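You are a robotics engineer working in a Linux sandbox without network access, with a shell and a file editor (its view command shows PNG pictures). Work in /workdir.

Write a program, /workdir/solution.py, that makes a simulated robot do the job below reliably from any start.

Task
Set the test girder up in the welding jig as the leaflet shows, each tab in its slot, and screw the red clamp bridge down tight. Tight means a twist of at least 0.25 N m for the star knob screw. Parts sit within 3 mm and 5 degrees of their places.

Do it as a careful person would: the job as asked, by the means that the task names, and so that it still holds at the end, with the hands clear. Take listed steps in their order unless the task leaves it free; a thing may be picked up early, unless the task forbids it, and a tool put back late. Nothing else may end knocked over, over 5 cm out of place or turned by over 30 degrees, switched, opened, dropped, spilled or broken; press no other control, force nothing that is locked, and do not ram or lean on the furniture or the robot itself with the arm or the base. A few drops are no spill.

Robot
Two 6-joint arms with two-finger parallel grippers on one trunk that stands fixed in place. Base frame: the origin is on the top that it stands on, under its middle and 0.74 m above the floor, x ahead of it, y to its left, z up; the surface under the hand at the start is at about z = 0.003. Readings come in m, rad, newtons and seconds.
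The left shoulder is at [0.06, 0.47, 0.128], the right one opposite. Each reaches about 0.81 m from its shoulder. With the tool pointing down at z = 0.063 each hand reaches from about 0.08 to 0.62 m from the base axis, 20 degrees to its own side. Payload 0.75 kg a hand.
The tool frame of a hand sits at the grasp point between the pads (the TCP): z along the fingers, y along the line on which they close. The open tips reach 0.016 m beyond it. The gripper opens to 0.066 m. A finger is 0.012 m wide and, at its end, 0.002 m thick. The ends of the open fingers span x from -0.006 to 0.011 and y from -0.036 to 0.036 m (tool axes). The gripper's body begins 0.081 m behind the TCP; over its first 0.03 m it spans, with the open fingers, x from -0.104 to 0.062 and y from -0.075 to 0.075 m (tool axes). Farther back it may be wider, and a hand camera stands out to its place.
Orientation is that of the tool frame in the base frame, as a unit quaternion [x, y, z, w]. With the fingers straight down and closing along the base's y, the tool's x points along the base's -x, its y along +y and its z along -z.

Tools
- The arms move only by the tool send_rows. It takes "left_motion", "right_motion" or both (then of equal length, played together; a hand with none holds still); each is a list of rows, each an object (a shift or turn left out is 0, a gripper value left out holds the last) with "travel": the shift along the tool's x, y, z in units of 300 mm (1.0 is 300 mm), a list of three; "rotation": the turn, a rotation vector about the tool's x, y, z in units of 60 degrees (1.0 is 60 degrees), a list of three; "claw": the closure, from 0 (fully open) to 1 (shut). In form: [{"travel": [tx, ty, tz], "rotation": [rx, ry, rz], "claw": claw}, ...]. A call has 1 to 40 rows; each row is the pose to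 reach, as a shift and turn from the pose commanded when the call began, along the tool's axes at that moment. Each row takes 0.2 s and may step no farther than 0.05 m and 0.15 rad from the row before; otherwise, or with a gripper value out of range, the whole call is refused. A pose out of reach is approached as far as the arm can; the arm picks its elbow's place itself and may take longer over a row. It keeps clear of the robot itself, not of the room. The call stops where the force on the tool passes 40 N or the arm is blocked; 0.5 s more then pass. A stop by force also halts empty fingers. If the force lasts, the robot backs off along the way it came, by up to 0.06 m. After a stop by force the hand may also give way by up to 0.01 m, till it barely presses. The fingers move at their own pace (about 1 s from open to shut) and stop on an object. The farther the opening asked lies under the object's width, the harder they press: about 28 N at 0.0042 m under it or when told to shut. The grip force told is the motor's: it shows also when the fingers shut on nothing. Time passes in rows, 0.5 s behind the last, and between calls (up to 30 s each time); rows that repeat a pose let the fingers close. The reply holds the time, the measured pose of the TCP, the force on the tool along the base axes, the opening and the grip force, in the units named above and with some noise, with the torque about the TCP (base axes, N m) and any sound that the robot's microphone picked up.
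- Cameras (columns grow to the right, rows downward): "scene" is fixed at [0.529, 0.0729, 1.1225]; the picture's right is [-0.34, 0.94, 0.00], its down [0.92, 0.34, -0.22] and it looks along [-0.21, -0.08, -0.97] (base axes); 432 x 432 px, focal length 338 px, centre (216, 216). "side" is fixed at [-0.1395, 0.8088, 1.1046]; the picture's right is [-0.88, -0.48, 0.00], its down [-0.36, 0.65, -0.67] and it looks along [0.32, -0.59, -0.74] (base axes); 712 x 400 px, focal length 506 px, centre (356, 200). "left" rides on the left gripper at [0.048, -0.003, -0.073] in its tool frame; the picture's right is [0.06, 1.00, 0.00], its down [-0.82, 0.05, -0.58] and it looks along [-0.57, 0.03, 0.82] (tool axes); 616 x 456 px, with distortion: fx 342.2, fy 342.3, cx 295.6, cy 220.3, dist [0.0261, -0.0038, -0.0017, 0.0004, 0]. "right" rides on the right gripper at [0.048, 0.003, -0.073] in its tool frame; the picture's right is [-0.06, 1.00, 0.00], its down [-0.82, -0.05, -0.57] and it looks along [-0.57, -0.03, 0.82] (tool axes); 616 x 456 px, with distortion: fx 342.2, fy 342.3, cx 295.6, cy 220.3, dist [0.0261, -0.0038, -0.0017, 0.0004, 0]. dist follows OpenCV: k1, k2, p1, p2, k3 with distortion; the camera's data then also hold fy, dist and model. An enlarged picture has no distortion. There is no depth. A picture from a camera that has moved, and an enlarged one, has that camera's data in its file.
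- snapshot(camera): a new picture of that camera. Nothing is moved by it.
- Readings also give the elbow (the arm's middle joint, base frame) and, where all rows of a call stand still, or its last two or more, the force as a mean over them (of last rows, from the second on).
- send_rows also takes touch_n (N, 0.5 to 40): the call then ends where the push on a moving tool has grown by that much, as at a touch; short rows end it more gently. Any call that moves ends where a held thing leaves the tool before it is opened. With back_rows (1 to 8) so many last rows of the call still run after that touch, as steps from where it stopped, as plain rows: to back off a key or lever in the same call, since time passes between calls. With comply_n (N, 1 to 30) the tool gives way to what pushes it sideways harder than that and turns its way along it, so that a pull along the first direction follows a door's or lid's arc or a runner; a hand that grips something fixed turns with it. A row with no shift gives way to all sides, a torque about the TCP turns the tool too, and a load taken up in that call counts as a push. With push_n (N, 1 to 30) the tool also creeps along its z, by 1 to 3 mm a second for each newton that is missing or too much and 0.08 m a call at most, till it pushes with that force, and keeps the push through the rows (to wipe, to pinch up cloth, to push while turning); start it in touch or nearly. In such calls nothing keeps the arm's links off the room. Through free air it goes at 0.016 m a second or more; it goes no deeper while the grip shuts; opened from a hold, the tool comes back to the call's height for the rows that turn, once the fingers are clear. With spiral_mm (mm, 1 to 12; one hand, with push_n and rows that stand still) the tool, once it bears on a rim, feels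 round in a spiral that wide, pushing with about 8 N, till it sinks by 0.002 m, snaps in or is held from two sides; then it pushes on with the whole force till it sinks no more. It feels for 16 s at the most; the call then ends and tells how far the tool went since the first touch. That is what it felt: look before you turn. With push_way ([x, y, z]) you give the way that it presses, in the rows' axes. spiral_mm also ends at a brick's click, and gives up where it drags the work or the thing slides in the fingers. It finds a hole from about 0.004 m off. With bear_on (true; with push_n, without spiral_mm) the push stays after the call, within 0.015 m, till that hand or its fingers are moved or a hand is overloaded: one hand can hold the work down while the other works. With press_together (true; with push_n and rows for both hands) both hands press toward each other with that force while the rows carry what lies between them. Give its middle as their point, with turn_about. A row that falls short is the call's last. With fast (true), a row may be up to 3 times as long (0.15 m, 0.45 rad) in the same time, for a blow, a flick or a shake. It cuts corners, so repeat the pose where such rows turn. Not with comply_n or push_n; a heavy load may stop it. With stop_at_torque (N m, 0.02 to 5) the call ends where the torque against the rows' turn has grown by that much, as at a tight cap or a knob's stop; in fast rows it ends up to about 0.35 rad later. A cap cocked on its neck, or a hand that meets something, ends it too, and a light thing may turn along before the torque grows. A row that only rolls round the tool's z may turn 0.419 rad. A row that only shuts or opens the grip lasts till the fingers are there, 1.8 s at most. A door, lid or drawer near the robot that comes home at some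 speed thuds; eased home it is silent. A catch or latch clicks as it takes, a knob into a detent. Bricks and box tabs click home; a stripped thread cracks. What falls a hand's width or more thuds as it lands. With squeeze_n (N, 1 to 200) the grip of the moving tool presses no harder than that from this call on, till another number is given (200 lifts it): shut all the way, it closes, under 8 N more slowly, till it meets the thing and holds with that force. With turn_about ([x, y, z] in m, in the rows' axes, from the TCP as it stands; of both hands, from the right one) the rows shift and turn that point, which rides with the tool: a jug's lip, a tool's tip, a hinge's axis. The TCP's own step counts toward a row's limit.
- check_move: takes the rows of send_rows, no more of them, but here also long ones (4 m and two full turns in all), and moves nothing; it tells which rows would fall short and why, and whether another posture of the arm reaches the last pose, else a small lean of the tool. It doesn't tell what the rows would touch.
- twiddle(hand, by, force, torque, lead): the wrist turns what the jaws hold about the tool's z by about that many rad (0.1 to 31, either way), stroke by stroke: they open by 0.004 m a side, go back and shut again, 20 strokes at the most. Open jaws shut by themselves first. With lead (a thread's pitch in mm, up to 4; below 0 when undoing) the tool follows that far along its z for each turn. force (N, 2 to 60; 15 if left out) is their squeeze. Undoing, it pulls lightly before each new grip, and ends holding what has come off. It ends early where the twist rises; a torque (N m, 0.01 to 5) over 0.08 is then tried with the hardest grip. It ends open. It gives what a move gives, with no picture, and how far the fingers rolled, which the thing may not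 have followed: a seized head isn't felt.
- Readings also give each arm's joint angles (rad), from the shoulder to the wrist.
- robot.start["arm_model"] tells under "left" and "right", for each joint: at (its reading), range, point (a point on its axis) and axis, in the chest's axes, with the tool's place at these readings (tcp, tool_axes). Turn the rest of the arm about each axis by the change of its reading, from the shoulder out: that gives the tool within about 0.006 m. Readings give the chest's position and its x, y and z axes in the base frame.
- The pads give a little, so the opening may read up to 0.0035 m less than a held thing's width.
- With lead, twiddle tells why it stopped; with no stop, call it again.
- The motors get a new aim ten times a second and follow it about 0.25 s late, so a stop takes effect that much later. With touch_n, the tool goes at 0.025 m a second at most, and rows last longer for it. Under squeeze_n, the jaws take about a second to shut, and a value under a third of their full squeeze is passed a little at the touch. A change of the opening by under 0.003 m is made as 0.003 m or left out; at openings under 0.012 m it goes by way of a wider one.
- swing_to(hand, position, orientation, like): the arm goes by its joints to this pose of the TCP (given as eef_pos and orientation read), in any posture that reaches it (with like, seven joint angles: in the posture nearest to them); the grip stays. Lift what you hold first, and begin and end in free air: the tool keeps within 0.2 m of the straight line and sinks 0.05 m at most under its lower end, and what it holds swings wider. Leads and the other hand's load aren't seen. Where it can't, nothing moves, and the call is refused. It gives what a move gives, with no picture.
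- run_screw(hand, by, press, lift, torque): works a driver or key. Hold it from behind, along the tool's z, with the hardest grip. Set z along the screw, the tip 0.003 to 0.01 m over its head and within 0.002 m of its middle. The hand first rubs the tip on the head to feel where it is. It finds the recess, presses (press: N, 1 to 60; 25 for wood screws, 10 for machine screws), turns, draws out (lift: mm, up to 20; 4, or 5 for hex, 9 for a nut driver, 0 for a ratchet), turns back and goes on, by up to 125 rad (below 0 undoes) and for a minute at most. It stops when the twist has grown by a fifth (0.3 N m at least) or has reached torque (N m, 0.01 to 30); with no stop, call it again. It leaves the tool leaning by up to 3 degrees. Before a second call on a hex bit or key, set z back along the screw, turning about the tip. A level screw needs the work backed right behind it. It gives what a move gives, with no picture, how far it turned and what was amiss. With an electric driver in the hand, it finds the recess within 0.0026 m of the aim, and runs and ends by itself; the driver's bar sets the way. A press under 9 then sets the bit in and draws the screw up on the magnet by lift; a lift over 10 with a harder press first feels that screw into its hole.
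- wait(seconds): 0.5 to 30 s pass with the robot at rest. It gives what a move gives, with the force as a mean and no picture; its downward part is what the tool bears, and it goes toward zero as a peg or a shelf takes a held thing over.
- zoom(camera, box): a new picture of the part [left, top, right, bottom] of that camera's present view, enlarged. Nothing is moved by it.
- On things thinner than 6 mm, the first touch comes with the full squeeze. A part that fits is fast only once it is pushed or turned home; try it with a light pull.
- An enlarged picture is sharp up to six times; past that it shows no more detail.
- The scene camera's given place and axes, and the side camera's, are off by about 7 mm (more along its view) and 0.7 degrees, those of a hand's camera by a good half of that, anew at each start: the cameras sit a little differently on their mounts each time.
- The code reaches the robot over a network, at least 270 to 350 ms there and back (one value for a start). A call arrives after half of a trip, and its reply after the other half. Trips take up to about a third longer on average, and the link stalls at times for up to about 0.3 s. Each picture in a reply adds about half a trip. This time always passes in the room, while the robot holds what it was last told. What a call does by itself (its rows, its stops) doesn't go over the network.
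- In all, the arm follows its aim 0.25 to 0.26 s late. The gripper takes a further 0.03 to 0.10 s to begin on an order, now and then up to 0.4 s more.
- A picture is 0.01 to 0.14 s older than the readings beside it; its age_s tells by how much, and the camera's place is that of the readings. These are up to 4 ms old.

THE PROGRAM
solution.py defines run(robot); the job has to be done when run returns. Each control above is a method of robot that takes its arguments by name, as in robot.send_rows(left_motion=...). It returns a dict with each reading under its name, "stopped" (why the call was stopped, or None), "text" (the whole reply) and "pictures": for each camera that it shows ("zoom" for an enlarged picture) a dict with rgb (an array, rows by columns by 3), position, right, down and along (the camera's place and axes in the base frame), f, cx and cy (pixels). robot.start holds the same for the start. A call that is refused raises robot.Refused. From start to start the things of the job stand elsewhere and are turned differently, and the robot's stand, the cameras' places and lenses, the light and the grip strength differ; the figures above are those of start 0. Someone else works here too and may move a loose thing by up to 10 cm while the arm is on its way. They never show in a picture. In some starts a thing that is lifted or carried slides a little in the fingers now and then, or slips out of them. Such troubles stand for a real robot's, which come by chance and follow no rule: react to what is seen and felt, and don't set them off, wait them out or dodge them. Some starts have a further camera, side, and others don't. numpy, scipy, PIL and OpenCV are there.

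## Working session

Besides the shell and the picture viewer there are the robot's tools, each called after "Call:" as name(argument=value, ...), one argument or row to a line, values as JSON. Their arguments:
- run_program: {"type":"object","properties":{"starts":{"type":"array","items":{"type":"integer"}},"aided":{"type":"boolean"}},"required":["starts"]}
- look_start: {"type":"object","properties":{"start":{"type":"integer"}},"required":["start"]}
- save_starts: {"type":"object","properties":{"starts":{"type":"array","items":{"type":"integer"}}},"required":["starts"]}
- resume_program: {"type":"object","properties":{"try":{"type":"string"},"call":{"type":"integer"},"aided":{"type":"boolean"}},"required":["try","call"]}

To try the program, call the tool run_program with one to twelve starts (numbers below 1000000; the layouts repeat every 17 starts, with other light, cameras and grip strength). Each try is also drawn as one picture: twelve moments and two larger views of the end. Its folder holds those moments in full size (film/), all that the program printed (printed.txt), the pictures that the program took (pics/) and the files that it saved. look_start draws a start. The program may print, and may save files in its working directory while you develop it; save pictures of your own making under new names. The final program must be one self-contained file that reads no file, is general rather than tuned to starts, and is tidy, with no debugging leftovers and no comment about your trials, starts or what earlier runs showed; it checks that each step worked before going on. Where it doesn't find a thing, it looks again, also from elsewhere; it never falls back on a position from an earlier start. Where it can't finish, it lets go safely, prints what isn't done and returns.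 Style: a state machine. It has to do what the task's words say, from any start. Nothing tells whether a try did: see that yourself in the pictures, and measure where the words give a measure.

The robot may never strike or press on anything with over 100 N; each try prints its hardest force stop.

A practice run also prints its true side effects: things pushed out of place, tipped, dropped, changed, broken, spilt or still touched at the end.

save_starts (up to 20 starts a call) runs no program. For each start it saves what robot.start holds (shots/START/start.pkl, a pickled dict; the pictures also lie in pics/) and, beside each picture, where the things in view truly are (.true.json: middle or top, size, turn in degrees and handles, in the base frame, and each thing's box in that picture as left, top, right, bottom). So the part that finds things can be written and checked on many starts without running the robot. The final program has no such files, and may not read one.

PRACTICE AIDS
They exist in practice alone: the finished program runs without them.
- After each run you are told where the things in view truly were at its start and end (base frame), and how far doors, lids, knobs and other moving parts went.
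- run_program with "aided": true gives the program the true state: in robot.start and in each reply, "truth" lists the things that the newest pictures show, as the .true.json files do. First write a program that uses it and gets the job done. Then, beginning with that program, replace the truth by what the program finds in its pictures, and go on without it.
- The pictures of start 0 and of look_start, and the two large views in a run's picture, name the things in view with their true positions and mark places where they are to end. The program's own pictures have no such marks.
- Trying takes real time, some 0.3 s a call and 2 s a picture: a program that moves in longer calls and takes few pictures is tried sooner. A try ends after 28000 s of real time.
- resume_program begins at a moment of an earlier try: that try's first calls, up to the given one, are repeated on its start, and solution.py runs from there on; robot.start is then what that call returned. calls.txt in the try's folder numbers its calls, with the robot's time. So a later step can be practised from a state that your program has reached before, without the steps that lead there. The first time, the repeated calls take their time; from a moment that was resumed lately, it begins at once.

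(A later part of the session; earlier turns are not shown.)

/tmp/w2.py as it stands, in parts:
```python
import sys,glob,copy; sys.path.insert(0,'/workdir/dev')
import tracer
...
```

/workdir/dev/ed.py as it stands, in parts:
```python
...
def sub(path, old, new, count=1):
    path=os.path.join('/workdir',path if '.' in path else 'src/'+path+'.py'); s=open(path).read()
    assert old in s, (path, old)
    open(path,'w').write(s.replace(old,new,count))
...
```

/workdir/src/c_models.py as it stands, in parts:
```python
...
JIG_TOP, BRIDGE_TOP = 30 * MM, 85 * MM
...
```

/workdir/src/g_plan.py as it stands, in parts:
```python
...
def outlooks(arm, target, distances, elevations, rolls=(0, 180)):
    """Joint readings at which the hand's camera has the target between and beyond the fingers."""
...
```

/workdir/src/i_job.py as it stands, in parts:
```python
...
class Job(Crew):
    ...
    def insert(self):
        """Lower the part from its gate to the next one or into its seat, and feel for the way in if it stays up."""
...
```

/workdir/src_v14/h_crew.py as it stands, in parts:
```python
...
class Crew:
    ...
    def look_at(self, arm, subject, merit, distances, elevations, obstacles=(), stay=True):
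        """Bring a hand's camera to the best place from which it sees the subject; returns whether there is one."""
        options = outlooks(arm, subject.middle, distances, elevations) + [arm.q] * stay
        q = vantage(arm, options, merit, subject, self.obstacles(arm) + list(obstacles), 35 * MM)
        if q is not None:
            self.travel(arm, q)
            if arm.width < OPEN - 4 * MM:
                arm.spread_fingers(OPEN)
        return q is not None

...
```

```bash
cd /workdir; cat src/g_plan.py
```

```text
from f_world import *  # dev

# ---------------------------------------------------------------- ways through the air

LEVERS = np.array([0.7, 0.7, 0.5, 0.25, 0.3, 0.15])
CRUISE = 70 * MM


def clearance(arm, q, obstacles, most, width=None):
    """How far an arm with what it holds is from the obstacles and from itself, up to `most`."""
    *hand, forearm, upper = arm.bodies(q, width)
    hand += [Body(arm.load.shape, hand[-1].pose @ arm.hold)] if arm.load else []
    most = room([forearm, upper], [body for body in obstacles if body is not arm.foot], most)
    return room(hand, obstacles + [upper], most)


def route(arm, goal, obstacles, keep):
    """Joint waypoints to the goal that stay `keep` from the obstacles, less near both ends; None if none is found."""
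    def height(q):
        tool = arm.tool(q)
        return min(tool[2, 3] - 16 * MM, Body(arm.load.shape, tool @ arm.hold).bottom if arm.load else 1)

    ends = np.array([(clearance(arm, q, obstacles, keep), height(q)) for q in (arm.q, goal)])
    if ends[1, 0] < 2 * MM:
        return None

    def spare(q):
        away = np.linalg.norm((q - np.array([arm.q, goal])) * LEVERS, axis=1)
        needed, floor = np.minimum((ends - 3 * MM + 0.15 * away[:, None]).min(0), (keep, CRUISE))
        return min(clearance(arm, q, obstacles, needed + 50 * MM) - needed, height(q) - floor)

    def free(a, b):
        share, length = 0.0, np.abs(b - a) @ LEVERS + 1e-9
        while share < 1:
            left = spare(a + (b - a) * share)
            if left < 0:
                return False
            share += (left + 8 * MM) / length
        return True

    def raised(q, by):
        return q - np.array([0, by, 0, 0, -by * (q[4] < 1.5), 0])

    rng, known = np.random.default_rng(0), {}
    nodes = [arm.q, goal]
    fresh = [raised(q, by) for q in (arm.q, goal, (arm.q + goal) / 2) for by in (0.12, 0.3, 0.55)]
    fresh += [arm.solve(arm.tool(q) @ pose(-Z * back)) for q in (arm.q, goal) for back in (0.05, 0.12)]
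    for _ in range(4):
        nodes += [q for q in fresh if q is not None and arm.margin(q) > 0.03 and spare(q) > 0]
        scaled = np.array(nodes) * LEVERS
        lengths = np.linalg.norm(scaled[:, None] - scaled, axis=2) + 0.04
        for _ in range(60):
            for (i, j), is_free in known.items():
                lengths[i, j] = lengths[j, i] = lengths[i, j] * is_free
            before = dijkstra(lengths, indices=1, return_predecessors=True)[1]
            if before[0] < 0:
                break
            path = [0]
            while path[-1] != 1:
                path.append(before[path[-1]])
            for leg in zip(path, path[1:]):
                if leg not in known:
                    known[leg] = free(nodes[leg[0]], nodes[leg[1]])
                if not known[leg]:
                    break
            else:
                return [nodes[i] for i in path[1:]]
        fresh = [raised(arm.q + (goal - arm.q) * rng.random(), 0.6 * rng.random()) + rng.normal(size=6) * 0.3
                 for _ in range(20)]
    return None


# ---------------------------------------------------------------- places to look from

def outlooks(arm, target, distances, elevations, rolls=(0, 180)):
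    """Joint readings at which the hand's camera has the target between and beyond the fingers."""
    out = []
    for distance, elevation, azimuth, roll in itertools.product(distances, elevations, range(0, 360, 20), rolls):
        turn = rot(Z * azimuth * DEG) @ rot(Y * (90 + elevation) * DEG)
        eye = target - turn[:, 2] * distance
        turn = turn @ rot(Z * roll * DEG) @ rot(Y * 24 * DEG)
        q = arm.solve(pose(eye - turn @ arm.eye[:3, 3], turn), 0.12, False)
        if q is not None and abs(q[3]) < 2:
            out.append(q)
    return out


def vantage(arm, options, merit, subject, obstacles, keep, hiders=None):
    """Of the options with room for the arm, the best by its merit times the share of the subject in sight."""
    best, lens = (0, None), arm.lens
    for bound, q in sorted(((merit(q), q) for q in options), key=lambda entry: -entry[0]):
        if bound <= best[0]:
            break
        if clearance(arm, q, obstacles, keep, OPEN) >= keep:
            lens.pose = arm.camera(q)
            lens.blind = arm.fingers(lens.pose @ inv(arm.eye), OPEN)
            points = edge_rows(lens, [subject])[:, :3]
            points = points[::len(points) // 60 + 1]
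            share = lens.sees(points, obstacles if hiders is None else hiders).mean()
            best = max(best, (bound * min(1.0, share / 0.75) ** 2, q), key=lambda entry: entry[0])
    return best[1]


# ---------------------------------------------------------------- picking and placing

# The bridge and fallen plates may be taken a little askew if need be; they come square as the fingers close.
SKEWS = [nudged(np.eye(4), np.r_[0, 0, 0, X * skew * DEG], PINCH / 2) for skew in (0, -7, 7, -13, 13)]


class Stance:
    """One arm at a part with one grip: how wide it opens, how far it backs off and how far it lifts."""

    def __init__(self, arm, grip, local, at, q, cost):
        self.arm, self.grip, self.local, self.at, self.tool, self.q = arm, grip, local, at, at @ local, q
        stretch, upward_gaze = max(0.0, 1.25 - q[2]), max(0.0, self.tool[2, :3] @ arm.eye[:3, 2] + 0.55)
        self.cost = (cost + grip.cost / 2 + 0.05 / arm.margin(q) + 0.2 * q[3] ** 2 + 0.03 * q[5] ** 2
                     + 10 * stretch ** 2 + 3 * upward_gaze)
        self.opening = self.back = self.rise = None

    def vet(self, body, obstacles, slack):
        """Work out the ways in and out; returns what tight room adds to the cost, or None where there is none."""
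        arm, tool, width = self.arm, self.tool, self.grip.width
        if room(arm.fingers(tool, width), obstacles, 0) < -slack or not self.arm_fits(tool, obstacles + [body]):
            return None
        leeway = arm.leeway(tool, width)
        for play in np.array([9, 6, 4, 2.5]) * MM:
            self.opening = min(OPEN, width + 2 * play)
            lack = max(0.0, arm.wanted_leeway - leeway + (self.opening - width) / 2)
            self.back = (play < 3 * MM or not lack) and self.way_out(body, obstacles, slack, play / 3)
            if self.back:
                break
        else:
            return None
        for self.rise in np.arange(20, 150, 10) * MM:
            lifted = shifted(tool, Z * self.rise)
            fingers = arm.fingers(lifted, width)
            if room(fingers, obstacles, 2 * MM) < 2 * MM - slack or not self.arm_fits(lifted, obstacles):
                return None
            if room(fingers + [Body(body.shape, shifted(body.pose, Z * self.rise))], obstacles, 13 * MM) > 12 * MM:
                return (9 * MM / play - 1) * 0.6 + (lack / (2.5 * MM)) ** 2
        return None

    def arm_fits(self, tool, obstacles):
        q = self.arm.solve(tool, min(0.04, self.arm.margin(self.q) / 2), False)
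        if q is None or np.abs(q - self.q).max() > 1 or self.arm.leeway(tool, self.grip.width) < 0:
            return False
        palm, *limbs = self.arm.links(q)[1]
        return (room([palm], obstacles + limbs[1:], 8 * MM) >= 8 * MM
                and room(limbs, [body for body in obstacles if body is not self.arm.foot], 12 * MM) >= 12 * MM)

    def way_out(self, body, obstacles, slack, needed):
        """How far the open hand backs off till it is well clear, or None."""
        for back in np.array([0, 8, 18, 30, 45, 60, 80, 100]) * MM:
            tool = self.tool @ pose(-Z * back)
            free = room(self.arm.fingers(shifted(tool, Z * (3 * MM + slack)), self.opening), obstacles, 16 * MM)
            own = room(self.arm.fingers(tool, self.opening), [body], 16 * MM) if back else 0
            if free < needed or own < 0 or (back > 40 * MM and not self.arm_fits(tool, obstacles + [body])):
                return None
            if back > 40 * MM and min(free, own) > 15 * MM:
                return back
        return None


class Site:
    """A pose of a part, with the stances for it; they are vetted only when they are asked for.

    Stances are chosen with room to spare, which a `lenient` site does not ask for.
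    """

    def __init__(self, kind, at, holds, obstacles, seat, lenient):
        self.body, self.obstacles, self.seat = Body(kind.shape, at), obstacles, seat
        self.slack, margin = (4 * MM, 0.025) if lenient else (0.3 * MM, 0.06)
        self.options, self.vetted = {}, {}
        skews = SKEWS if not seat and (kind is BRIDGE or (kind in UPRIGHT_PLATES and at[2, 2] < 0.95)) else SKEWS[:1]
        for arm, grip in holds:
            stances = []
            for twin, skew in itertools.product(kind.twins, skews):
                local = twin @ grip.tool @ skew
                tool = at @ local
                q = arm.solve(tool, margin, False) if tool[2, 2] < 0.1 + 0.1 * lenient else None
                if q is not None:
                    stances.append(Stance(arm, grip, local, at, q, 14 * abs(skew[1, 2])))
            if stances:
                self.options[arm, grip] = sorted(stances, key=lambda stance: stance.cost)

    def stance(self, hold):
        if hold not in self.vetted:
            best = None
            for stance in self.options.get(hold, ()):
                if best and stance.cost >= best.cost:
                    break
                extra = stance.vet(self.body, self.obstacles, self.slack)
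                if extra is not None:
                    stance.cost += extra
                    best = stance if not best or stance.cost < best.cost else best
            self.vetted[hold] = best
        return self.vetted[hold]

    @property
    def usable(self):
        return any(map(self.stance, self.options))

    def shortlist(self, arm):
        """A few of an arm's best stances, with grips that differ in their width or their lean."""
        best = {}
        for hold in sorted(self.options, key=lambda hold: self.options[hold][0].cost):
            sort = hold[1].width, round(hold[1].tool[2, 2], 2)
            if hold[0] is arm and len(best) < 9 and sort not in best and self.stance(hold):
                best[sort] = self.stance(hold)
        return list(best.values())


class Move:
    """One carrying of a part to a seat; `cost` includes the moves that have to follow.

    It has no stance to `place` the part as long as that has yet to be handed over. `postures` are those that the
    arm takes at the seat. For a screw that is through the bridge, `entry` is the one in which it came through.
    """

    def __init__(self, part, pick, place, seat, cost):
        self.part, self.pick, self.place, self.seat, self.cost = part, pick, place, seat, cost
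        self.postures = self.entry = None


def cheapest_move(part, start, end, limit=math.inf):
    """The cheapest move between two sites, or None where there is none under the limit."""
    best = None
    bounds = {hold: start.options[hold][0].cost + end.options[hold][0].cost + part.failures.count(hold)
              for hold in start.options if hold in end.options}
    for hold in sorted(bounds, key=bounds.get):
        if bounds[hold] >= limit:
            break
        if end.stance(hold) and start.stance(hold):
            cost = start.stance(hold).cost + end.stance(hold).cost + part.failures.count(hold)
            if cost < limit:
                best, limit = Move(part, start.stance(hold), end.stance(hold), end.seat, cost), cost
    return best


# ---------------------------------------------------------------- from hand to hand

HANDOVER, HANDOVER_BACK = 6, 70 * MM


def handover_opening(grip):
    return min(OPEN, grip.width + 13 * MM)


def finger_gap(*grips):
    """How near two hands' fingers at one part come while either opens and backs off; 0 if a palm is in the way."""
    least, backs = 9 * MM, np.array([0, 0.2, 0.4, 0.7, 1]) * HANDOVER_BACK
    for back, (still, moving) in itertools.product(backs, (grips, grips[::-1])):
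        tools = shifted(still.tool, Z), shifted(moving.tool, Z) @ pose(-Z * back)
        fingers = Arm.fingers(tools[0], still.width), Arm.fingers(tools[1], handover_opening(moving))
        least = room(*fingers, least)
        palms = [Body(PALM, tool) for tool in tools]
        if least < 3 * MM or room(palms[:1], palms[1:] + fingers[1], 12 * MM) < 12 * MM:
            return 0.0
    return least


@functools.cache
def beside(kind, giver, taker):
    """The cost and the tool's pose on the part with which a second grip best joins the first one, or None."""
    best = (math.inf, None)
    tools = [twin @ taker.tool for twin in kind.twins]
    spreads = np.array([angle(giver.tool[:3, 2], tool[:3, 2]) for tool in tools]) / DEG
    costs = ((spreads - 115) / 60) ** 2
    for i in np.argsort(costs):
        least = spreads[i] > 60 and costs[i] < best[0] - 0.2 and finger_gap(giver, Grip(tools[i], taker.width, 0))
        if least:
            best = min(best, (costs[i] + (9 * MM / least - 1), tools[i]), key=lambda entry: entry[0])
    return None if best[1] is None else best


class Handover:
    """The grip with which the other hand takes a part, and its stance at the seat unless it hands the part back."""

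    def __init__(self, cost, grip, local, place):
        self.cost, self.grip, self.local, self.place = cost, grip, local, place


def cheapest_handover(part, arm, grip, places, limit=math.inf):
    """The first of one or two hand-overs that lead from an arm's grip to one of some stances, or None."""
    best = None
    square = [middle for middle in part.kind.grips if np.abs(middle.tool[:3, 2]).max() > 0.999]
    for place in sorted(places, key=lambda place: place.cost + HANDOVER * (place.arm is arm)):
        for grips in [[middle, place.grip] for middle in square] if place.arm is arm else [[place.grip]]:
            cost = place.cost + sum(HANDOVER + each.cost / 2 for each in grips)
            cost += sum(failed is grips[0] for _, failed in part.failures)
            for giver, taker in zip([grip] + grips, grips):
                cost += (cost < limit and beside(part.kind, giver, taker) or [math.inf])[0]
            if cost < limit:
                local = beside(part.kind, grip, grips[0])[1]
                best, limit = Handover(cost, grips[0], local, None if place.arm is arm else place), cost
    return best


# ---------------------------------------------------------------- pushing

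SHOVE_RISE, SHUT = 50 * MM, Grip(np.eye(4), 0, 0)


def stance_behind(part, shift, arms, obstacles):
    """The cheapest stance of shut fingers from which they can push a part along by a shift, or None."""
    way, stances = unit(shift), []
    for side, lean, height in itertools.product((1, -1), (0, -25, 25), (2, 6, 12)):
        turn = axes_from(side * way, -Z) @ tipped(Y, lean)
        tips = np.r_[part.middle[:2], part.bottom + (height + abs(lean) / 12) * MM]
        tool = first = pose(tips - turn @ FINGERTIPS, turn)
        while min(finger.distance(part, 3 * MM) for finger in Arm.fingers(tool, 0)) < 2 * MM:
            tool = shifted(tool, -way * 2 * MM)
        steps = Z * SHOVE_RISE, Z * 15 * MM, 0, shift / 2, shift, shift + Z * SHOVE_RISE
        path = [shifted(tool, step) for step in steps]
        if tool is not first and all(room(Arm.fingers(at, 0), obstacles, 1 * MM) > 0.5 * MM for at in path):
            joints = {arm: arm.solve(tool) for arm in arms}
            stances += [(Stance(arm, SHUT, np.eye(4), tool, q, height / 10 + abs(lean) / 20), path)
                        for arm, q in joints.items() if q is not None]
    stances.sort(key=lambda entry: entry[0].cost)
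    return next((stance for stance, path in stances if all(stance.arm_fits(at, obstacles) for at in path)), None)


# ---------------------------------------------------------------- the next move

class Planner:
    """Chooses the next move: straight to a seat, by way of a berth or the other hand, or to clear the way."""

    RELAY = 4

    def __init__(self, world, arms):
        self.world, self.arms = world, arms

    def site(self, part, seat=None, without=(), holds=None, lenient=False):
        """Where a part lies, or a seat for it; it has no stances while a loose thing is in the part's own way."""
        at, obstacles = seat.pose if seat else part.pose, self.world.bodies(part, *without)
        loose = [other for other in self.world.parts if not other.seat and other in obstacles]
        passage = [Body(part.shape, shifted(at, Z * height * MM)) for height in (0 if seat else 8, 16, 30)]
        if any(body.distance(other, 0) < (0 if seat else -2.5 * MM) for body in passage for other in loose):
            holds = []
        elif holds is None:
            arms = [arm for arm in self.arms if norm(at[:3, 3] - arm.chain.shoulder) < 0.85]
            holds = list(itertools.product(arms, part.kind.grips))
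        return Site(part.kind, at, holds, obstacles, seat, lenient)

    def again(self, part, seat):
        start, end = self.site(part), self.site(part, seat)
        move = cheapest_move(part, start, end)
        return self.handed(part, start, end, move.cost if move else math.inf) or move

    def direct(self, parts, seats, without=()):
        best, ends = None, {}
        for part in parts:
            start = self.site(part, None, without)
            for seat in seats:
                near = norm(part.place - seat.pose[:3, 3]) < 0.15
                if near or seat not in ends:
                    end = self.site(part, seat, without)
                    ends.update({} if near else {seat: end})
                best = cheapest_move(part, start, end if near else ends[seat], best.cost if best else math.inf) or best
        return best

    def handed(self, part, start, end, limit):
        """The cheapest move between two sites in which the part changes hands, or None."""
        best = None
        if limit > HANDOVER + 2:
            places = [place for arm in self.arms for place in end.shortlist(arm)]
            picks = [pick for arm in self.arms for pick in start.shortlist(arm)]
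            for pick in sorted(picks, key=lambda pick: pick.cost):
                cost = pick.cost + part.failures.count((pick.arm, pick.grip))
                onward = cheapest_handover(part, pick.arm, pick.grip, places, limit - cost)
                if onward:
                    limit = cost + onward.cost
                    best = Move(part, pick, None, end.seat, limit)
        return best

    def relayed(self, part, start, end, limit, without):
        """The first of two moves that bring a part from one site to another by way of a berth, or None."""
        best = None
        for berth in self.world.berths(part, end.body.place):
            if berth.cost + self.RELAY + 1 > limit:
                break
            site = self.site(part, berth, without)
            spare = limit - berth.cost - self.RELAY
            last = cheapest_move(part, site, end, spare)
            first = last and cheapest_move(part, start, site, spare - last.cost)
            if first:
                first.cost += last.cost + berth.cost + self.RELAY
                best, limit = first, first.cost
        return best

    def toward(self, parts, seats, without=()):
        """The cheapest first move of one of the parts toward one of the seats."""
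        best = self.direct(parts, seats, without)
        if best and best.cost < self.RELAY + 2:
            return best
        pairs = sorted(itertools.product(parts, seats), key=lambda pair: norm(pair[0].place - pair[1].pose[:3, 3]))
        for part, seat in pairs:
            start, end = self.site(part, None, without), self.site(part, seat, without)
            if start.usable and end.usable:
                best = self.handed(part, start, end, best.cost if best else math.inf) or best
                best = self.relayed(part, start, end, best.cost if best else math.inf, without) or best
                if best:
                    break
        return best

    def aside(self, part, holds=None):
        """The cheapest move of a part to a berth off the jig."""
        start, best = self.site(part, holds=holds), None
        for berth in self.world.berths(part, part.place):
            if berth.on is not self.world.jig and (not best or berth.cost < best.cost):
                move = cheapest_move(part, start, self.site(part, berth, holds=holds))
                if move:
                    move.cost += berth.cost
                    best = move if not best or move.cost < best.cost else best
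        return best

    def held(self, arm, grip, seats):
        """The cheapest move of what an arm holds, as it now lies in the fingers, to one of the seats."""
        hold, best = (arm, Grip(inv(arm.hold), grip.width, 0)), None
        for seat in seats:
            if not best or seat.cost < best[0]:
                place = self.site(arm.load, seat, holds=[hold], lenient=True).stance(hold)
                if place and (not best or seat.cost + place.cost < best[0]):
                    best = (seat.cost + place.cost, place, seat)
        return best and best[1:]

    def meeting(self, giver, taker, grip, handover):
        """The stances of the giver and the taker for a hand-over in free air, or None."""
        part, jig, obstacles = giver.load, self.world.jig, self.world.bodies(giver.load)
        hands = {giver: (grip, inv(giver.hold)), taker: (handover.grip, handover.local)}
        left, right = (hands[arm][1][:3, 2] for arm in self.arms)
        frame = axes_from(right - left, left + right + 1e-3 * handover.local[:3, 0])
        places = []
        for tilt, pitch, *place in itertools.product((0, -20, 20), (180, 150, 120), (0.16, 0.24, 0.32, 0.4),
                                                     (-0.2, -0.1, 0, 0.1, 0.2), (0.15, 0.21, 0.28)):
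            turn = tipped(X, tilt) @ tipped(Y, pitch) @ frame.T
            beyond = jig.shape.distance(apply(inv(jig.pose), [(*place[:2], 0.015)]), 0.1)
            places.append((pose(place - turn @ part.kind.spot, turn), 5 * place[2] - 15 * beyond))
        options = []
        for at, cost in places:
            joints = [arm.solve(at @ local, 0.1) for arm, (_, local) in hands.items()]
            if all(q is not None for q in joints):
                pair = [Stance(arm, *hands[arm], at, q, cost) for arm, q in zip(hands, joints)]
                options.append((pair[0].cost + pair[1].cost - cost, pair))

        def fits(stance, other):
            arm, there = stance.arm, other.arm.bodies(other.q)
            stance.opening, stance.back = handover_opening(stance.grip), HANDOVER_BACK
            backed = arm.solve(stance.tool @ pose(-Z * stance.back))
            return backed is not None and np.abs(backed - stance.q).max() < 0.8 and all(
                min(clearance(arm, q, obstacles, 30 * MM), room(arm.bodies(q)[3:], there, 30 * MM)) == 30 * MM
                for q in (stance.q, backed))

        options.sort(key=lambda option: option[0])
        return next((pair for _, pair in options if fits(*pair) and fits(*pair[::-1])), None)

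    def next_move(self, seats):
        loose = [part for part in self.world.parts if not part.seat]
        parts = [part for part in loose if part.kind is seats[0].kind]
        alike = [part for part in self.world.parts if part.seat and part.kind is seats[0].kind]
        move = self.toward(parts, seats)
        if move:
            return move
        wanted = parts + [Body(seat.kind.shape, shifted(seat.pose, Z * 30 * MM)) for seat in seats]
        gaps = {other: min(other.distance(body, 0.1) for body in wanted + [self.world.jig] if body is not other)
                for other in loose}
        for other in sorted(gaps, key=gaps.get)[:4]:
            if gaps[other] < 0.1 and self.toward([part for part in parts if part is not other], seats, [other]):
                move = self.aside(other)
                if move:
                    return move
        return self.direct([part for part in alike if self.toward(parts, [part.seat], [part])], seats)

    def next_shove(self, seats):
        """A part that holds the job up, a stance behind it and the shift by which it is best pushed; or None."""
        wanted = [Body(seat.kind.shape, seat.pose) for seat in seats]
        parts = [part for part in self.world.parts if not part.seat and (
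            part.kind is seats[0].kind or min(part.distance(body, 0.03) for body in wanted) < 0.03)]
        for part in sorted(parts, key=lambda part: self.site(part).usable):
            obstacles, options = self.world.bodies(part), []
            for turn in range(0, 360, 20):
                shifts = list(itertools.takewhile(
                    lambda shift: room([Body(part.shape, shifted(part.pose, shift + Z * 4 * MM))], obstacles, 0) >= 0,
                    [tipped(Z, turn) @ X * length * MM for length in (7, 15, 25, 35, 50)]))
                stance = len(shifts) > 1 and stance_behind(part, shifts[-1], self.arms, obstacles)
                if stance:
                    there = self.site(part, Seat(part.kind, None, shifted(part.pose, shifts[-1])))
                    options.append((stance.cost - len(shifts) - 10 * there.usable, stance, shifts[-1]))
            if options:
                return part, *min(options, key=lambda option: option[0])[1:]
        return None
```

```bash
cd /workdir; grep -n "BRIDGE_TOP\|JIG_TOP\|Gate(" src/*.py | head -40; diff src_v14/i_job.py src/i_job.py; diff src_v14/h_crew.py src/h_crew.py; cat dev/ed.py
```

```text
src/c_models.py:5:JIG_TOP, BRIDGE_TOP = 30 * MM, 85 * MM
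src/d_vision.py:562:            size = np.ptp(view.on_level(outline, JIG_TOP)[:, :2], axis=0)
src/d_vision.py:569:    seen = view.on_level(pixels, JIG_TOP)[:, :2] @ (1, 1j)
src/f_world.py:93:OVER_HOLE, OVER_SLOT = Gate((0, 0, 25), 0.8), Gate((0, 0, 10), 0.6, BOTTOM_FLANGE)
src/f_world.py:100:            [Seat(BOTTOM_FLANGE, jig, at(), [Gate((0, 0, 20), 1.2)])],
src/f_world.py:102:            [Seat(STIFFENER, jig, at(x, y, 6), [Gate((x, 0, 14), 4), Gate((x / 4, 0, 11), 1.5, BOTTOM_FLANGE),
src/f_world.py:103:                                                Gate((x / 40, 0, 10), 0.6, BOTTOM_FLANGE)])
src/f_world.py:105:            [Seat(END_PLATE, jig, at(x, y, 6), [Gate((0, y / 18, 24), 2.5), OVER_SLOT]) for x, y, *_ in END_SLOTS],
src/f_world.py:106:            [Seat(TOP_FLANGE, jig, at(z=66), [Gate((0, 0, 10), 0.6, WEB)])],
src/f_world.py:107:            [Seat(BRIDGE, jig, at(), [Gate((0, 0, 11), 0.7, TOP_FLANGE)])],
src/f_world.py:108:            [Seat(SCREW, jig, at(x, y, 94), [Gate((0, 0, 93), 0.8, BRIDGE), Gate((0, 0, 6), 0.6)], proud=0.9)
src/f_world.py:152:            model, seen = (p[:, :2] @ (1, 1j) for p in (pairs[0], view.on_level(pairs[1], JIG_TOP)))
src/f_world.py:155:            self.jig = Body(JIG, yawed((place.real, place.imag, JIG_TOP), turn), "jig")
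src/f_world.py:252:            seats += [Seat(kind, self.block, at(x, y, SCREW_STANDS), [Gate((0, 0, 44), 0.8)])
src/f_world.py:261:            seats += [Seat(kind, self.rack, place, [Gate((0, 0, 20), 0.6)])
src/i_job.py:424:        return part.place[2] - JIG_TOP - BRIDGE_TOP
296,299c296,299
<         postures = [place.q, arm.joints_for(place.tool @ pose(-Z * place.back)),
<                     arm.joints_for(shifted(place.tool, aside + Z * (place.rise + 5 * MM)))]
<         self.make_way(arm, postures)
<         self.travel(arm, postures[-1])
---
>         move.postures = [place.q, arm.joints_for(place.tool @ pose(-Z * place.back)),
>                          arm.joints_for(shifted(place.tool, aside + Z * (place.rise + 5 * MM)))]
>         self.make_way(arm, move.postures)
>         self.travel(arm, move.postures[-1])
302c302
<         self.watch(arm, Body(arm.load.shape, self.goal(seat.gates[-1])), postures)
---
>         self.oversee()
305a306,310
>     def oversee(self):
>         """Have the other hand look at the gate from which the part goes down next."""
>         arm, gate = self.move.pick.arm, next(gate for gate in self.gates if not gate.aside)
>         self.watch(arm, Body(arm.load.shape, self.goal(gate)), self.move.postures)
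> 
320c325
<         if norm(gate.shift[:2]) > 2 * MM:
---
>         if gate.aside:
343c348,351
<             return self.release if last else self.line_up
---
>             if last:
>                 return self.release
>             self.oversee()
>             return self.line_up
import os
def sub(path, old, new, count=1):
    path=os.path.join('/workdir',path if '.' in path else 'src/'+path+'.py'); s=open(path).read()
    assert old in s, (path, old)
    open(path,'w').write(s.replace(old,new,count))
def cut(path, start, end, new):
    path=os.path.join('/workdir',path if '.' in path else 'src/'+path+'.py'); s=open(path).read(); i=s.index(start); j=s.index(end,i) if end else len(s)
    open(path,'w').write(s[:i]+new+s[j:])
```

```bash
cd /workdir; cat src/f_world.py
```

```text
from e_arm import *  # dev

# ---------------------------------------------------------------- what is known of the table

NEEDED = {DISC: 6, STUD: 1, BOTTOM_FLANGE: 1, WEB: 1, STIFFENER: 4, END_PLATE: 2, TOP_FLANGE: 1, BRIDGE: 1, SCREW: 2}
TABLE, TABLE_RADIUS, TABLE_SIDE = np.array([0.3, 0.0, 0.0]), 0.85, 0.62
UPRIGHT_PLATES = (WEB, STIFFENER, END_PLATE)
LIKELY_JOINTLY, LIKELY, SURE = 0.33, 0.4, 0.56
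SCREW_STANDS = 103
# A screw that is stuck through one of the jig's wide holes leans with its tip on the table.
SCREW_LEANS = np.array([at(*hole, -7, tipped(Z, turn) @ tipped(Y, 24.5)) @ at(z=72.5)
                        for hole in JIG_HOLES for turn in range(0, 360, 4)])


class Part(Body):
    """A part with the covariance of its pose; `seat` is its place in the jig once it sits there.

    It is `doubtful` as long as it has only been made out poorly, or in an odd pose.
    """

    def __init__(self, kind, at, cov):
        super().__init__(kind.shape, at, kind.name)
        self.kind, self.cov, self.seat, self.failures, self.doubtful = kind, cov, None, [], False

    @property
    def spot(self):
        return apply(self.pose, self.kind.spot)

    def twin_near(self, at):
        return self.kind.twin_near(self.pose, at)

    def spinless(self, cov):
        """A covariance without the turn that leaves a round part as it is, but for that of its lobes."""
        axis = np.r_[0, 0, 0, self.pose[:3, 2]] * self.kind.round
        keep = np.eye(6) - np.outer(axis, axis)
        return keep @ cov @ keep + np.outer(axis, axis) * (self.kind.spin / 2) ** 2

    def loose(self, shift, turn):
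        return self.spinless(spread(shift, turn))

    def near(self, cov, odds=0):
        """A guess at its pose: a pose, a covariance about the spot and the logarithm of the odds against it."""
        return self.pose, cov, odds

    def wobble(self, at, lean=0.0):
        """The covariance, about the spot, of the play that the part has in its seat."""
        lean = lean or (0.8 if self.kind in UPRIGHT_PLATES else 0.1)
        play = spread((0.6, 0.6, 0.15), (lean, lean / 3, 0.4), at[:3, :3])
        return self.spinless(repivot(play, at[:3, 3], apply(at, self.kind.spot)))

    def stands(self, at):
        """Guesses at how it stands in a seat: squarely, a plate tipped to either side, the bridge slid along."""
        tips = [at @ pose(turn=tipped(X, lean)) for lean in (-10, 10) if self.kind in UPRIGHT_PLATES]
        slid = [(at, self.wobble(at) + spread((1, 2.5, 0), (0, 0, 2), at[:3, :3]), 1)] * (self.kind is BRIDGE)
        return [(at, self.wobble(at), 0)] + [(tip, self.wobble(tip, 2.5), 6) for tip in tips] + slid

    @property
    def propped(self):
        """Whether it lies as it could not on a level top or in a socket."""
        tilts = [0] + [angle(rest[:3, 2], Z) for rest, _ in self.kind.rests]
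        return np.abs(np.subtract(tilts, angle(self.pose[:3, 2], Z))).min() > 12 * DEG

    @property
    def leans(self):
        return bool(self.seat) and angle(self.pose[:3, 2], Z) > 1 * DEG


class Gate:
    """A shift from a seat at which a part is lined up to within `play`; a seated part may `guide` it.

    From a gate that lies `aside` the part goes on to the next one, from any other straight down.
    """

    def __init__(self, shift, play, guide=None):
        self.shift, self.play, self.guide = np.array(shift, float) * MM, play * MM, guide
        self.aside = norm(shift[:2]) > 2


class Seat:
    """A place for a part on a body, or on the table, with the gates on the way in.

    A part that stands higher than `proud` over it has not gone in.
    """

    def __init__(self, kind, on, local, gates=(), cost=0.0, proud=2.3):
        self.kind, self.on, self.local, self.gates, self.cost, self.proud = kind, on, local, gates, cost, proud * MM

    @property
    def pose(self):
        return self.local if self.on is None else self.on.pose @ self.local


OVER_HOLE, OVER_SLOT = Gate((0, 0, 25), 0.8), Gate((0, 0, 10), 0.6, BOTTOM_FLANGE)


def leaflet_steps(jig):
    """The seats of each step of the leaflet."""
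    return [[Seat(DISC, jig, at(*hole), [OVER_HOLE]) for hole in DISC_HOLES],
            [Seat(STUD, jig, at(*STUD_HOLE), [OVER_HOLE])],
            [Seat(BOTTOM_FLANGE, jig, at(), [Gate((0, 0, 20), 1.2)])],
            [Seat(WEB, jig, at(z=6, turn=ALONG), [OVER_SLOT])],
            [Seat(STIFFENER, jig, at(x, y, 6), [Gate((x, 0, 14), 4), Gate((x / 4, 0, 11), 1.5, BOTTOM_FLANGE),
                                                Gate((x / 40, 0, 10), 0.6, BOTTOM_FLANGE)])
             for x, y, *_ in STIFFENER_SLOTS],
            [Seat(END_PLATE, jig, at(x, y, 6), [Gate((0, y / 18, 24), 2.5), OVER_SLOT]) for x, y, *_ in END_SLOTS],
            [Seat(TOP_FLANGE, jig, at(z=66), [Gate((0, 0, 10), 0.6, WEB)])],
            [Seat(BRIDGE, jig, at(), [Gate((0, 0, 11), 0.7, TOP_FLANGE)])],
            [Seat(SCREW, jig, at(x, y, 94), [Gate((0, 0, 93), 0.8, BRIDGE), Gate((0, 0, 6), 0.6)], proud=0.9)
             for x, y in INSERTS]]


def slid_to(level, at):
    """A level pose, shifted and turned in its plane to come nearest to another one."""
    return nudged(level, gap(level, at) * (1, 1, 0, 0, 0, 1))


def along_ray(eye, point, size):
    ray = np.r_[unit(point - eye) * size * MM, 0, 0, 0]
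    return np.outer(ray, ray)


def levelled(at, eye, middle, height):
    """A fixture's pose slid along the line of sight through its middle to the height, and set level."""
    point = apply(at, middle)
    point = eye + (point - eye) * (height + middle[2] - eye[2]) / (point[2] - eye[2])
    return yawed(point, math.atan2(at[1, 0], at[0, 0])) @ pose(-middle)


class World:
    """The fixtures and the parts. The jig fixes the frame: it is taken to stand level where it was first seen."""

    def __init__(self, feet):
        self.pole = Body(POLE, np.eye(4))
        self.stand = [self.pole] + feet
        self.jig = self.rack = self.block = self.leaflet = None
        self.parts, self.steps = [], []

    @property
    def fixtures(self):
        return [body for body in (self.jig, self.rack, self.block) if body]

    def bodies(self, *without):
        known = self.fixtures + [self.leaflet] * bool(self.leaflet) + self.stand + self.parts
        return [body for body in known if body not in without]

    def missing(self, kind):
        return NEEDED[kind] - sum(part.kind is kind for part in self.parts)

    def find_jig(self, view):
        pairs = ring_pairs(view)
        if pairs:
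            model, seen = (p[:, :2] @ (1, 1j) for p in (pairs[0], view.on_level(pairs[1], JIG_TOP)))
            turn = np.angle(np.vdot(model - model.mean(), seen - seen.mean()))
            place = seen.mean() - np.exp(1j * turn) * model.mean()
            self.jig = Body(JIG, yawed((place.real, place.imag, JIG_TOP), turn), "jig")
            self.steps = leaflet_steps(self.jig)

    def anchor(self, view, fixture, *loose):
        """Correct a view's pose and covariance by a fixture and what sits fast in it; returns whether that worked."""
        bodies = [fixture] + [p for p in self.parts if p.seat and p.kind not in (SCREW, *loose) and fixture is self.jig]
        doubt = view.doubt_at(fixture.middle)
        fit = align([view], bodies, self.bodies(*bodies), fixture.middle, doubt)
        if fit.amount < 12 or fit.support < 0.3:
            return False
        view.pose = fit.unmoved(view.pose)
        known = 0.75 * np.linalg.inv(doubt) + 0.25 * np.linalg.inv(fit.cov)
        view.cov = repivot(np.linalg.inv(known), fit.pivot, view.eye)
        return True

    def track(self, views, part, *guesses, slack=(), least=0.38):
        """Fit a part to views from the likeliest of some guesses.

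        Returns the fit; False where the views do not bear the part out, and None where they show too little of it.
        """
        others = self.bodies(part)
        taken = [explained(view, others) for view in views]
        guesses = [(at @ spin, cov, odds + 2 * bool(spin[0, 1]))
                   for at, cov, odds in guesses for spin in part.kind.spins]
        fits = [(align(views, [Body(part.shape, at)], others, apply(at, part.kind.spot), cov, taken, slack), at, odds)
                for at, cov, odds in guesses]
        if fits[0][0].extent < 12:
            return None
        fit, at, _ = max(fits, key=lambda entry: entry[0].merit - entry[2])
        if fit.support < least:
            return False
        part.pose, part.cov = fit.moved(at), fit.cov + part.loose(0.15, 0.3)
        if len(views) == 1:
            part.cov += along_ray(views[0].eye, part.spot, 8 * norm(part.spot - views[0].eye))
        return fit

    def check_seated(self, views, *kinds):
        """Measure how the seated parts of some kinds lie within their play, and whether a plate has tipped.

        The views' poses are corrected by them. Returns the parts that the views do not bear out.
        """
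        astray = []
        for part in [part for kind in kinds for part in self.seated(kind)]:
            square = blend(part.seat.pose, slid_to(part.seat.pose, part.pose), 0.8)
            guesses = [part.near(part.wobble(part.pose, 2.5))] * part.leans + part.stands(square)
            fit = self.track(views, part, *guesses, slack=[view.slack(part.spot) for view in views])
            if fit and angle(part.pose[:3, 2], Z) < 4 * DEG:
                part.pose = slid_to(square, part.pose)
                for view, slip, doubt in zip(views, fit.slips, fit.doubts):
                    view.pose = nudged(view.pose, -slip, fit.pivot)
                    view.cov = repivot(doubt, fit.pivot, view.eye)
            astray += [part] * (fit is False)
        return astray

    def find_fixtures(self, view):
        self.block = self.block or self.find_fixture(view, BLOCK, "block", (-110, -40, 26), WOOD, 0.25)
        self.leaflet = self.leaflet or self.find_fixture(view, LEAFLET, "leaflet", (9, -90, 16), BLACK, 0.3, 1.0)
        if not self.rack:
            self.rack = self.find_fixture(view, RACK, "rack", (50, 100, 10), WOOD, 0.15)
            self.parts += [Part(kind, self.rack.pose @ place, None) for kind, place in RACK_PLACES if self.rack]

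    def find_missing(self, view, centre=TABLE, radius=TABLE_RADIUS):
        for kind in (BRIDGE, STUD, DISC, SCREW, BOTTOM_FLANGE, TOP_FLANGE, WEB, END_PLATE, STIFFENER):
            if self.missing(kind) and (self.rack or kind.shape.paint != PLAIN):
                self.parts += self.find([view], kind, centre, radius)

    def find_fixture(self, view, shape, name, spot, paint, least, swing=math.pi):
        spot, others = np.array(spot) * MM, self.bodies()
        rests, best = [(yawed((0, 0, 0), -swing) @ pose(-spot * (1, 1, 0)), 2 * swing)], (least, None)
        for guess in hunt(view, shape, spot, rests, TABLE, TABLE_RADIUS, others, paint, most=6):
            body = Body(shape, guess)
            cov = spread((4, 4, 1), (0.5, 0.5, 2)) + along_ray(view.eye, body.middle, 6)
            fit = align([view], [body], others, body.middle, cov)
            body = Body(shape, levelled(fit.moved(guess), view.eye, spot, 0), name)
            if fit.support > best[0] and fit.amount > 25 and room([body], self.fixtures, 0) > -5 * MM:
                best = (fit.support, body)
        return best[1]

    def sockets(self, kind):
        """The poses of a part that stands in a hole, a stand or a seat."""
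        jig = [self.jig.pose @ at(*hole) for hole in JIG_HOLES]
        block = [[self.block.pose @ at(*hole) for hole in holes] if self.block else []
                 for holes in (BLOCK_HOLES, SCREW_HOLES)]
        if kind in (DISC, STUD):
            return jig + block[0]
        seats = [seat.pose for seat in self.open_seats() if seat.kind is kind]
        if kind is SCREW:
            return seats + [hole @ at(z=SCREW_STANDS - hole[2, 3] / MM) for hole in block[1] + jig]
        return seats + [self.rack.pose @ place for owner, place in RACK_PLACES if owner is kind and self.rack]

    def berths(self, part, toward, least=20 * MM):
        """Free places where a part can wait on its way toward a point, the cheapest first."""
        kind, seats = part.kind, []
        if kind in (DISC, STUD):
            seats += [Seat(kind, self.jig, at(*hole), [OVER_HOLE]) for hole in JIG_HOLES]
            seats += [Seat(kind, self.block, at(*hole), [OVER_HOLE]) for hole in BLOCK_HOLES if self.block]
        elif kind is SCREW and self.block:
            seats += [Seat(kind, self.block, at(x, y, SCREW_STANDS), [Gate((0, 0, 44), 0.8)])
                      for x, y, _ in SCREW_HOLES]
        elif kind is BRIDGE and self.block:
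            seats += [Seat(kind, self.block, at(x, y, z, ALONG), cost=1.5) for x, z in ((-5, 46), (-170, 26))
                      for y in (-60, -90)]
        elif kind in (BOTTOM_FLANGE, TOP_FLANGE):
            seats += [Seat(kind, self.rack, place @ at(y=y)) for owner, place in RACK_PLACES for y in (-25, 0, 25)
                      if owner is kind]
        elif self.rack:
            seats += [Seat(kind, self.rack, place, [Gate((0, 0, 20), 0.6)])
                      for owner, place in RACK_PLACES if owner is kind]
        others = [other for other in self.parts if other is not part]
        seats = [seat for seat in seats
                 if all(Body(kind.shape, seat.pose).distance(o, 5 * MM) > 4 * MM for o in others)]
        rng, obstacles, spots = np.random.default_rng(len(part.failures)), self.bodies(part), []
        rests = [rest for rest, _ in kind.rests if kind is BRIDGE or len(kind.rests) == 1 or rest[2, 2] < 0.9]
        for _ in range(600):
            place = (rng.uniform(0.1, 0.5), rng.uniform(-0.42, 0.42) * rng.choice((0.3, 1)), 0)
            spot = yawed(place, rng.uniform(0, 2 * math.pi)) @ rests[max(0, rng.integers(-2, len(rests)))]
            if len(spots) < 60 and room([Body(kind.shape, shifted(spot, Z * 20 * MM))], obstacles, 19 * MM) > 18 * MM \
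                    and all(Body(kind.shape, spot).distance(o, 19 * MM) > 18 * MM for o in obstacles):
                spots.append(Seat(kind, None, spot, cost=1.5 if spot[2, 2] > -0.9 else 6))
        for seat in seats + spots:
            seat.cost += norm(seat.pose[:3, 3] - toward) + norm(seat.pose[:3, 3] - part.place)
        return sorted((seat for seat in seats + spots if norm(seat.pose[:3, 3] - part.place) >= least),
                      key=lambda seat: seat.cost)

    def open_seats(self):
        """The empty seats of the leaflet's first step that is not done."""
        taken = [part.seat for part in self.parts]
        return next(filter(None, ([seat for seat in step if seat not in taken] for step in self.steps)), [])

    def seated(self, kind):
        return [part for part in self.parts if part.seat and part.kind is kind]

    def guided(self, seat, guide):
        """A seat's pose, moved as far as the seated part of the guiding kind is off its own seat."""
        for part in self.seated(guide):
            return slid_to(seat.pose, slid_to(part.seat.pose, part.pose) @ inv(part.seat.pose) @ seat.pose)
        return seat.pose

    def suspect(self, seat, part):
        """Cast doubt on the loose things near a seat of the jig into which a part does not go."""
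        for other in self.parts:
            if seat.on is self.jig and other is not part and not other.seat:
                other.doubtful = other.distance(Body(part.shape, seat.pose), 0.05) < 0.05

    def claim(self, part):
        """Count a part as seated if it sits in an open seat; a plate may be tipped there."""
        for seat in self.open_seats():
            if seat.kind is part.kind and not part.seat:
                home = self.guided(seat, seat.gates[-1].guide)
                at = part.twin_near(home)
                step = gap(np.eye(4), inv(home) @ at)
                tipped_over = part.kind in UPRIGHT_PLATES and 4 * DEG < abs(step[3]) < 16 * DEG
                if norm(step[:2]) < 2.3 * MM and abs(step[2]) < 2.3 * MM and norm(step[3 + tipped_over:]) < 4.2 * DEG:
                    part.seat, part.pose = seat, at if tipped_over else slid_to(home, at)
        return bool(part.seat)

    def settle(self, part, eye):
        """Slide a part along the line of sight until it lies on whatever is under it."""
        ray = (eye - part.spot) / (eye[2] - part.spot[2])
        part.pose = shifted(part.pose, -ray * part.bottom)
        for _ in range(40):
            if room([part], self.fixtures, 0) > -3.5 * MM:
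                break
            part.pose = shifted(part.pose, ray * 2 * MM)

    def guesses(self, view, kind, centre, radius, most):
        """Poses that a part may have by one view, each with whether it would stand in a hole."""
        others, levels = self.bodies(), (0, 0.028) if view.near else (0,)
        lying = hunt(view, kind.shape, kind.spot, kind.rests, centre, radius, others, levels=levels, most=9 + 3 * most)
        leaning = hunt(view, kind.shape, kind.spot, kind.propped, centre, radius, others, levels=levels[-1:], most=8)
        guesses = [(guess, False) for guess in lying + leaning if abs(guess[1, 3] - self.jig.place[1]) < TABLE_SIDE]
        for socket in self.sockets(kind):
            colours = view.colours(view.project(apply(socket, kind.shape.filling)))
            if norm((socket[:3, 3] - centre)[:2]) < radius and view.shows(kind.shape.paint, colours).mean() > 0.35:
                guesses += [(socket @ spin, True) for spin in kind.spins]
        return guesses

    def stuck(self, part, eye):
        """The poses in which a screw leans in one of the jig's holes and shows its knob where this one does."""
        poses = self.jig.pose @ SCREW_LEANS
        misses = np.linalg.norm(np.cross(poses[:, :3] @ np.r_[SCREW.spot, 1] - eye, unit(part.spot - eye)), axis=1)
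        return [SCREW.twin_near(poses[i], part.pose) for i in np.argsort(misses)[:6] if misses[i] < 4 * MM]

    def find(self, views, kind, centre=TABLE, radius=TABLE_RADIUS, most=None):
        """Parts of a kind that some views show near a place and that are not known yet, the surest first."""
        others, most, several = self.bodies(), most or self.missing(kind), len(views) > 1
        taken, scored = [explained(view, others) for view in views], []

        def lay(part, seen, shift, turn, depth=0):
            part.cov = part.loose(shift, turn) + along_ray(seen[0].eye, part.spot, depth)
            fit = align(seen, [part], others, part.spot, part.cov)
            part.pose = fit.moved(part.pose)
            return fit

        by_edges = several and kind.shape.paint == PLAIN
        for guess in slabs(views, taken, kind.shape, centre, radius) if by_edges else ():
            part = Part(kind, guess, None)
            lay(part, views, 1.5, 3)
            scored.append((credit(views, part, others, taken), part))
        for view in () if any(merit > SURE for merit, _ in scored) else views:
            for guess, standing in self.guesses(view, kind, centre, radius, most):
                part = Part(kind, guess, None)
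                play = (2, 4 if kind is SCREW else 1) if standing else (3, (5, 5, 7), 10)
                fit = lay(part, [view], *play)
                if several and fit.support > 0.3:
                    lay(part, sorted(views, key=lambda each: each is not view), *(play if standing else (1, 6, 12)))
                usual = standing or (kind.shape.paint != PLAIN and np.allclose(guess[2, :3], kind.rests[0][0][2, :3]))
                merit = credit(views, part, others, taken) * (1 + 0.1 * usual - 0.02 * fit.strain * (not several))
                part.doubtful = not several and (merit < SURE or not usual)
                if not standing and not view.near:
                    self.settle(part, view.eye)
                scored.append((merit, part))
        scored.sort(key=lambda entry: -entry[0])
        for (_, part), turn in itertools.product(scored[:4 * several], [np.eye(4), *kind.lookalikes]):
            part = Part(kind, part.pose @ turn, None)
            lay(part, views, 2, 4)
            scored.append((credit(views, part, others, taken), part))
        for _, seen in scored[:3 * (kind is SCREW)]:
            for guess in self.stuck(seen, views[0].eye):
                part = Part(kind, guess, None)
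                lay(part, views, 1.5, 1)
                scored.append((1.15 * credit(views, part, others, taken), part))
                part.doubtful = not several
        found = []
        for merit, part in sorted(scored, key=lambda entry: -entry[0]):
            if merit < (LIKELY_JOINTLY if several and not by_edges else LIKELY) or len(found) == most:
                break
            sight = unit(part.spot - views[0].eye)
            if all((several or norm(np.cross(sight, other.spot - views[0].eye)) > 16 * MM)
                   and part.distance(other, 0) > -5 * MM and norm(part.spot - other.spot) > 5 * MM
                   for other in found + self.parts):
                part.merit = merit  # dev
                found.append(part)
        return found

    def refind(self, views, part, *radii):
        """Look for a known part anew, farther and farther round where it was; returns whether it is found."""
        self.parts.remove(part)
        found = next(filter(None, (self.find(views, part.kind, part.spot, radius, 1) for radius in radii)), None)
        self.parts.append(part)
        if found:
            part.pose, part.cov = found[0].pose, found[0].cov
            self.follow(views, part, part.near(part.cov))
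        return bool(found)

    def review(self, view, part):
        """Find a part again in a near view, and correct its neighbours; returns whether it is there."""
        resting = spread((2, 2, 0.7), (1.5, 1.5, 3))
        for other in self.parts:
            if other is not part and not other.seat and other.distance(part, 0.08) < 0.08:
                self.follow([view], other, other.near(resting if other.shape.paint == PLAIN else other.loose(2, 3)))
        if part.shape.paint == PLAIN:
            return self.follow([view], part, part.near(resting), part.near(part.loose(3, 4), 5))
        return self.refind([view], part, 0.03, 0.15)

    def follow(self, views, part, *guesses, **options):
        """Track a loose part; where it lies on the bare table, that tells how far off it is."""
        seen = self.track(views, part, *guesses, **options)
        if seen and abs(part.bottom) < 7 * MM and all(part.distance(body, 3 * MM) == 3 * MM for body in self.fixtures):
            self.settle(part, views[0].eye)
        return seen
```

```bash
cd /workdir; cat > /tmp/e1.py <<'E'
import sys; sys.path.insert(0,'/workdir/dev')
from ed import *
sub('h_crew','''        """Bring a hand's camera to the best place from which it sees the subject; returns whether there is one."""
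        options = outlooks(arm, subject.middle, distances, elevations) + [arm.q] * stay
''','''        """Bring a hand's camera to the best place from which it sees the subject; returns whether there is one.

        It is aimed no higher than the top of the work, so that the jig stays in the picture.
        """
        aim = np.minimum(subject.middle, (math.inf, math.inf, JIG_TOP + BRIDGE_TOP))
        options = outlooks(arm, aim, distances, elevations) + [arm.q] * stay
''')
E
python /tmp/e1.py; time python /tmp/w2.py; time python /tmp/w1.py
```

```text
034_start120/ 773 right x+50 lean 60 | az -139 el 23 d 257 swing 0.81 | az -119 el 33 d 361 swing 0.69 1s
034_start120/ 839 right x-50 lean 60 | az -160 el 23 d 257 swing 1.00 | az -100 el 36 d 290 swing 0.68 1s
034_start133/ 710 right x+50 lean 60 | az -140 el 23 d 256 swing 0.98 | az -120 el 35 d 290 swing 0.91 1s
034_start133/ 764 right x-50 lean 59 | az -160 el 23 d 256 swing 0.95 | az  -79 el 35 d 290 swing 0.60 1s
034_start134/ 862 left x+50 lean 19 | az   80 el 24 d 257 swing 0.71 | az   80 el 39 d 303 swing 0.80 1s
034_start134/ 933 left x-50 lean 10 | az  120 el 24 d 328 swing 0.76 | az  100 el 34 d 360 swing 0.66 1s
034_start136/ 814 right x+50 lean 59 | az -120 el 23 d 256 swing 0.90 | az -120 el 35 d 289 swing 0.93 1s
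034_start136/ 862 right x-50 lean 59 | az -140 el 23 d 256 swing 0.92 | az  -99 el 35 d 290 swing 0.68 1s
035_start35/c 848 right x+50 lean 60 | az -140 el 23 d 257 swing 0.80 | az -120 el 36 d 290 swing 0.71 1s
035_start35/c 911 right x-50 lean 59 | az -159 el 23 d 257 swing 0.95 | az  -59 el 47 d 301 swing 0.81 1s
035_start39/c 732 right x+50 lean 59 | az -139 el 23 d 256 swing 0.99 | az  -99 el 35 d 289 swing 0.78 1s
035_start39/c 790 right x-50 lean 60 | az -139 el 23 d 256 swing 0.92 | az  -99 el 35 d 289 swing 0.67 1s
035_start41/c 733 right x+50 lean 59 | az -140 el 23 d 257 swing 0.99 | az -120 el 35 d 290 swing 0.91 1s
035_start41/c 783 right x-50 lean 70 | az -140 el 23 d 257 swing 1.00 | az -100 el 36 d 290 swing 0.81 1s
035_start41/c 859 right x-50 lean 59 | az -160 el 23 d 256 swing 0.95 | az  -79 el 47 d 300 swing 0.74 1s
035_start42/c 698 right x+50 lean 60 | az -140 el 23 d 256 swing 0.81 | az -119 el 35 d 289 swing 0.71 1s
035_start42/c 763 left x-50 lean 10 | az  119 el 23 d 327 swing 0.61 | az   79 el 33 d 360 swing 0.58 1s
real	0m3.684s
user	0m3.498s
sys	0m0.071s

real	0m14.305s
user	0m14.139s
sys	0m0.053s
```

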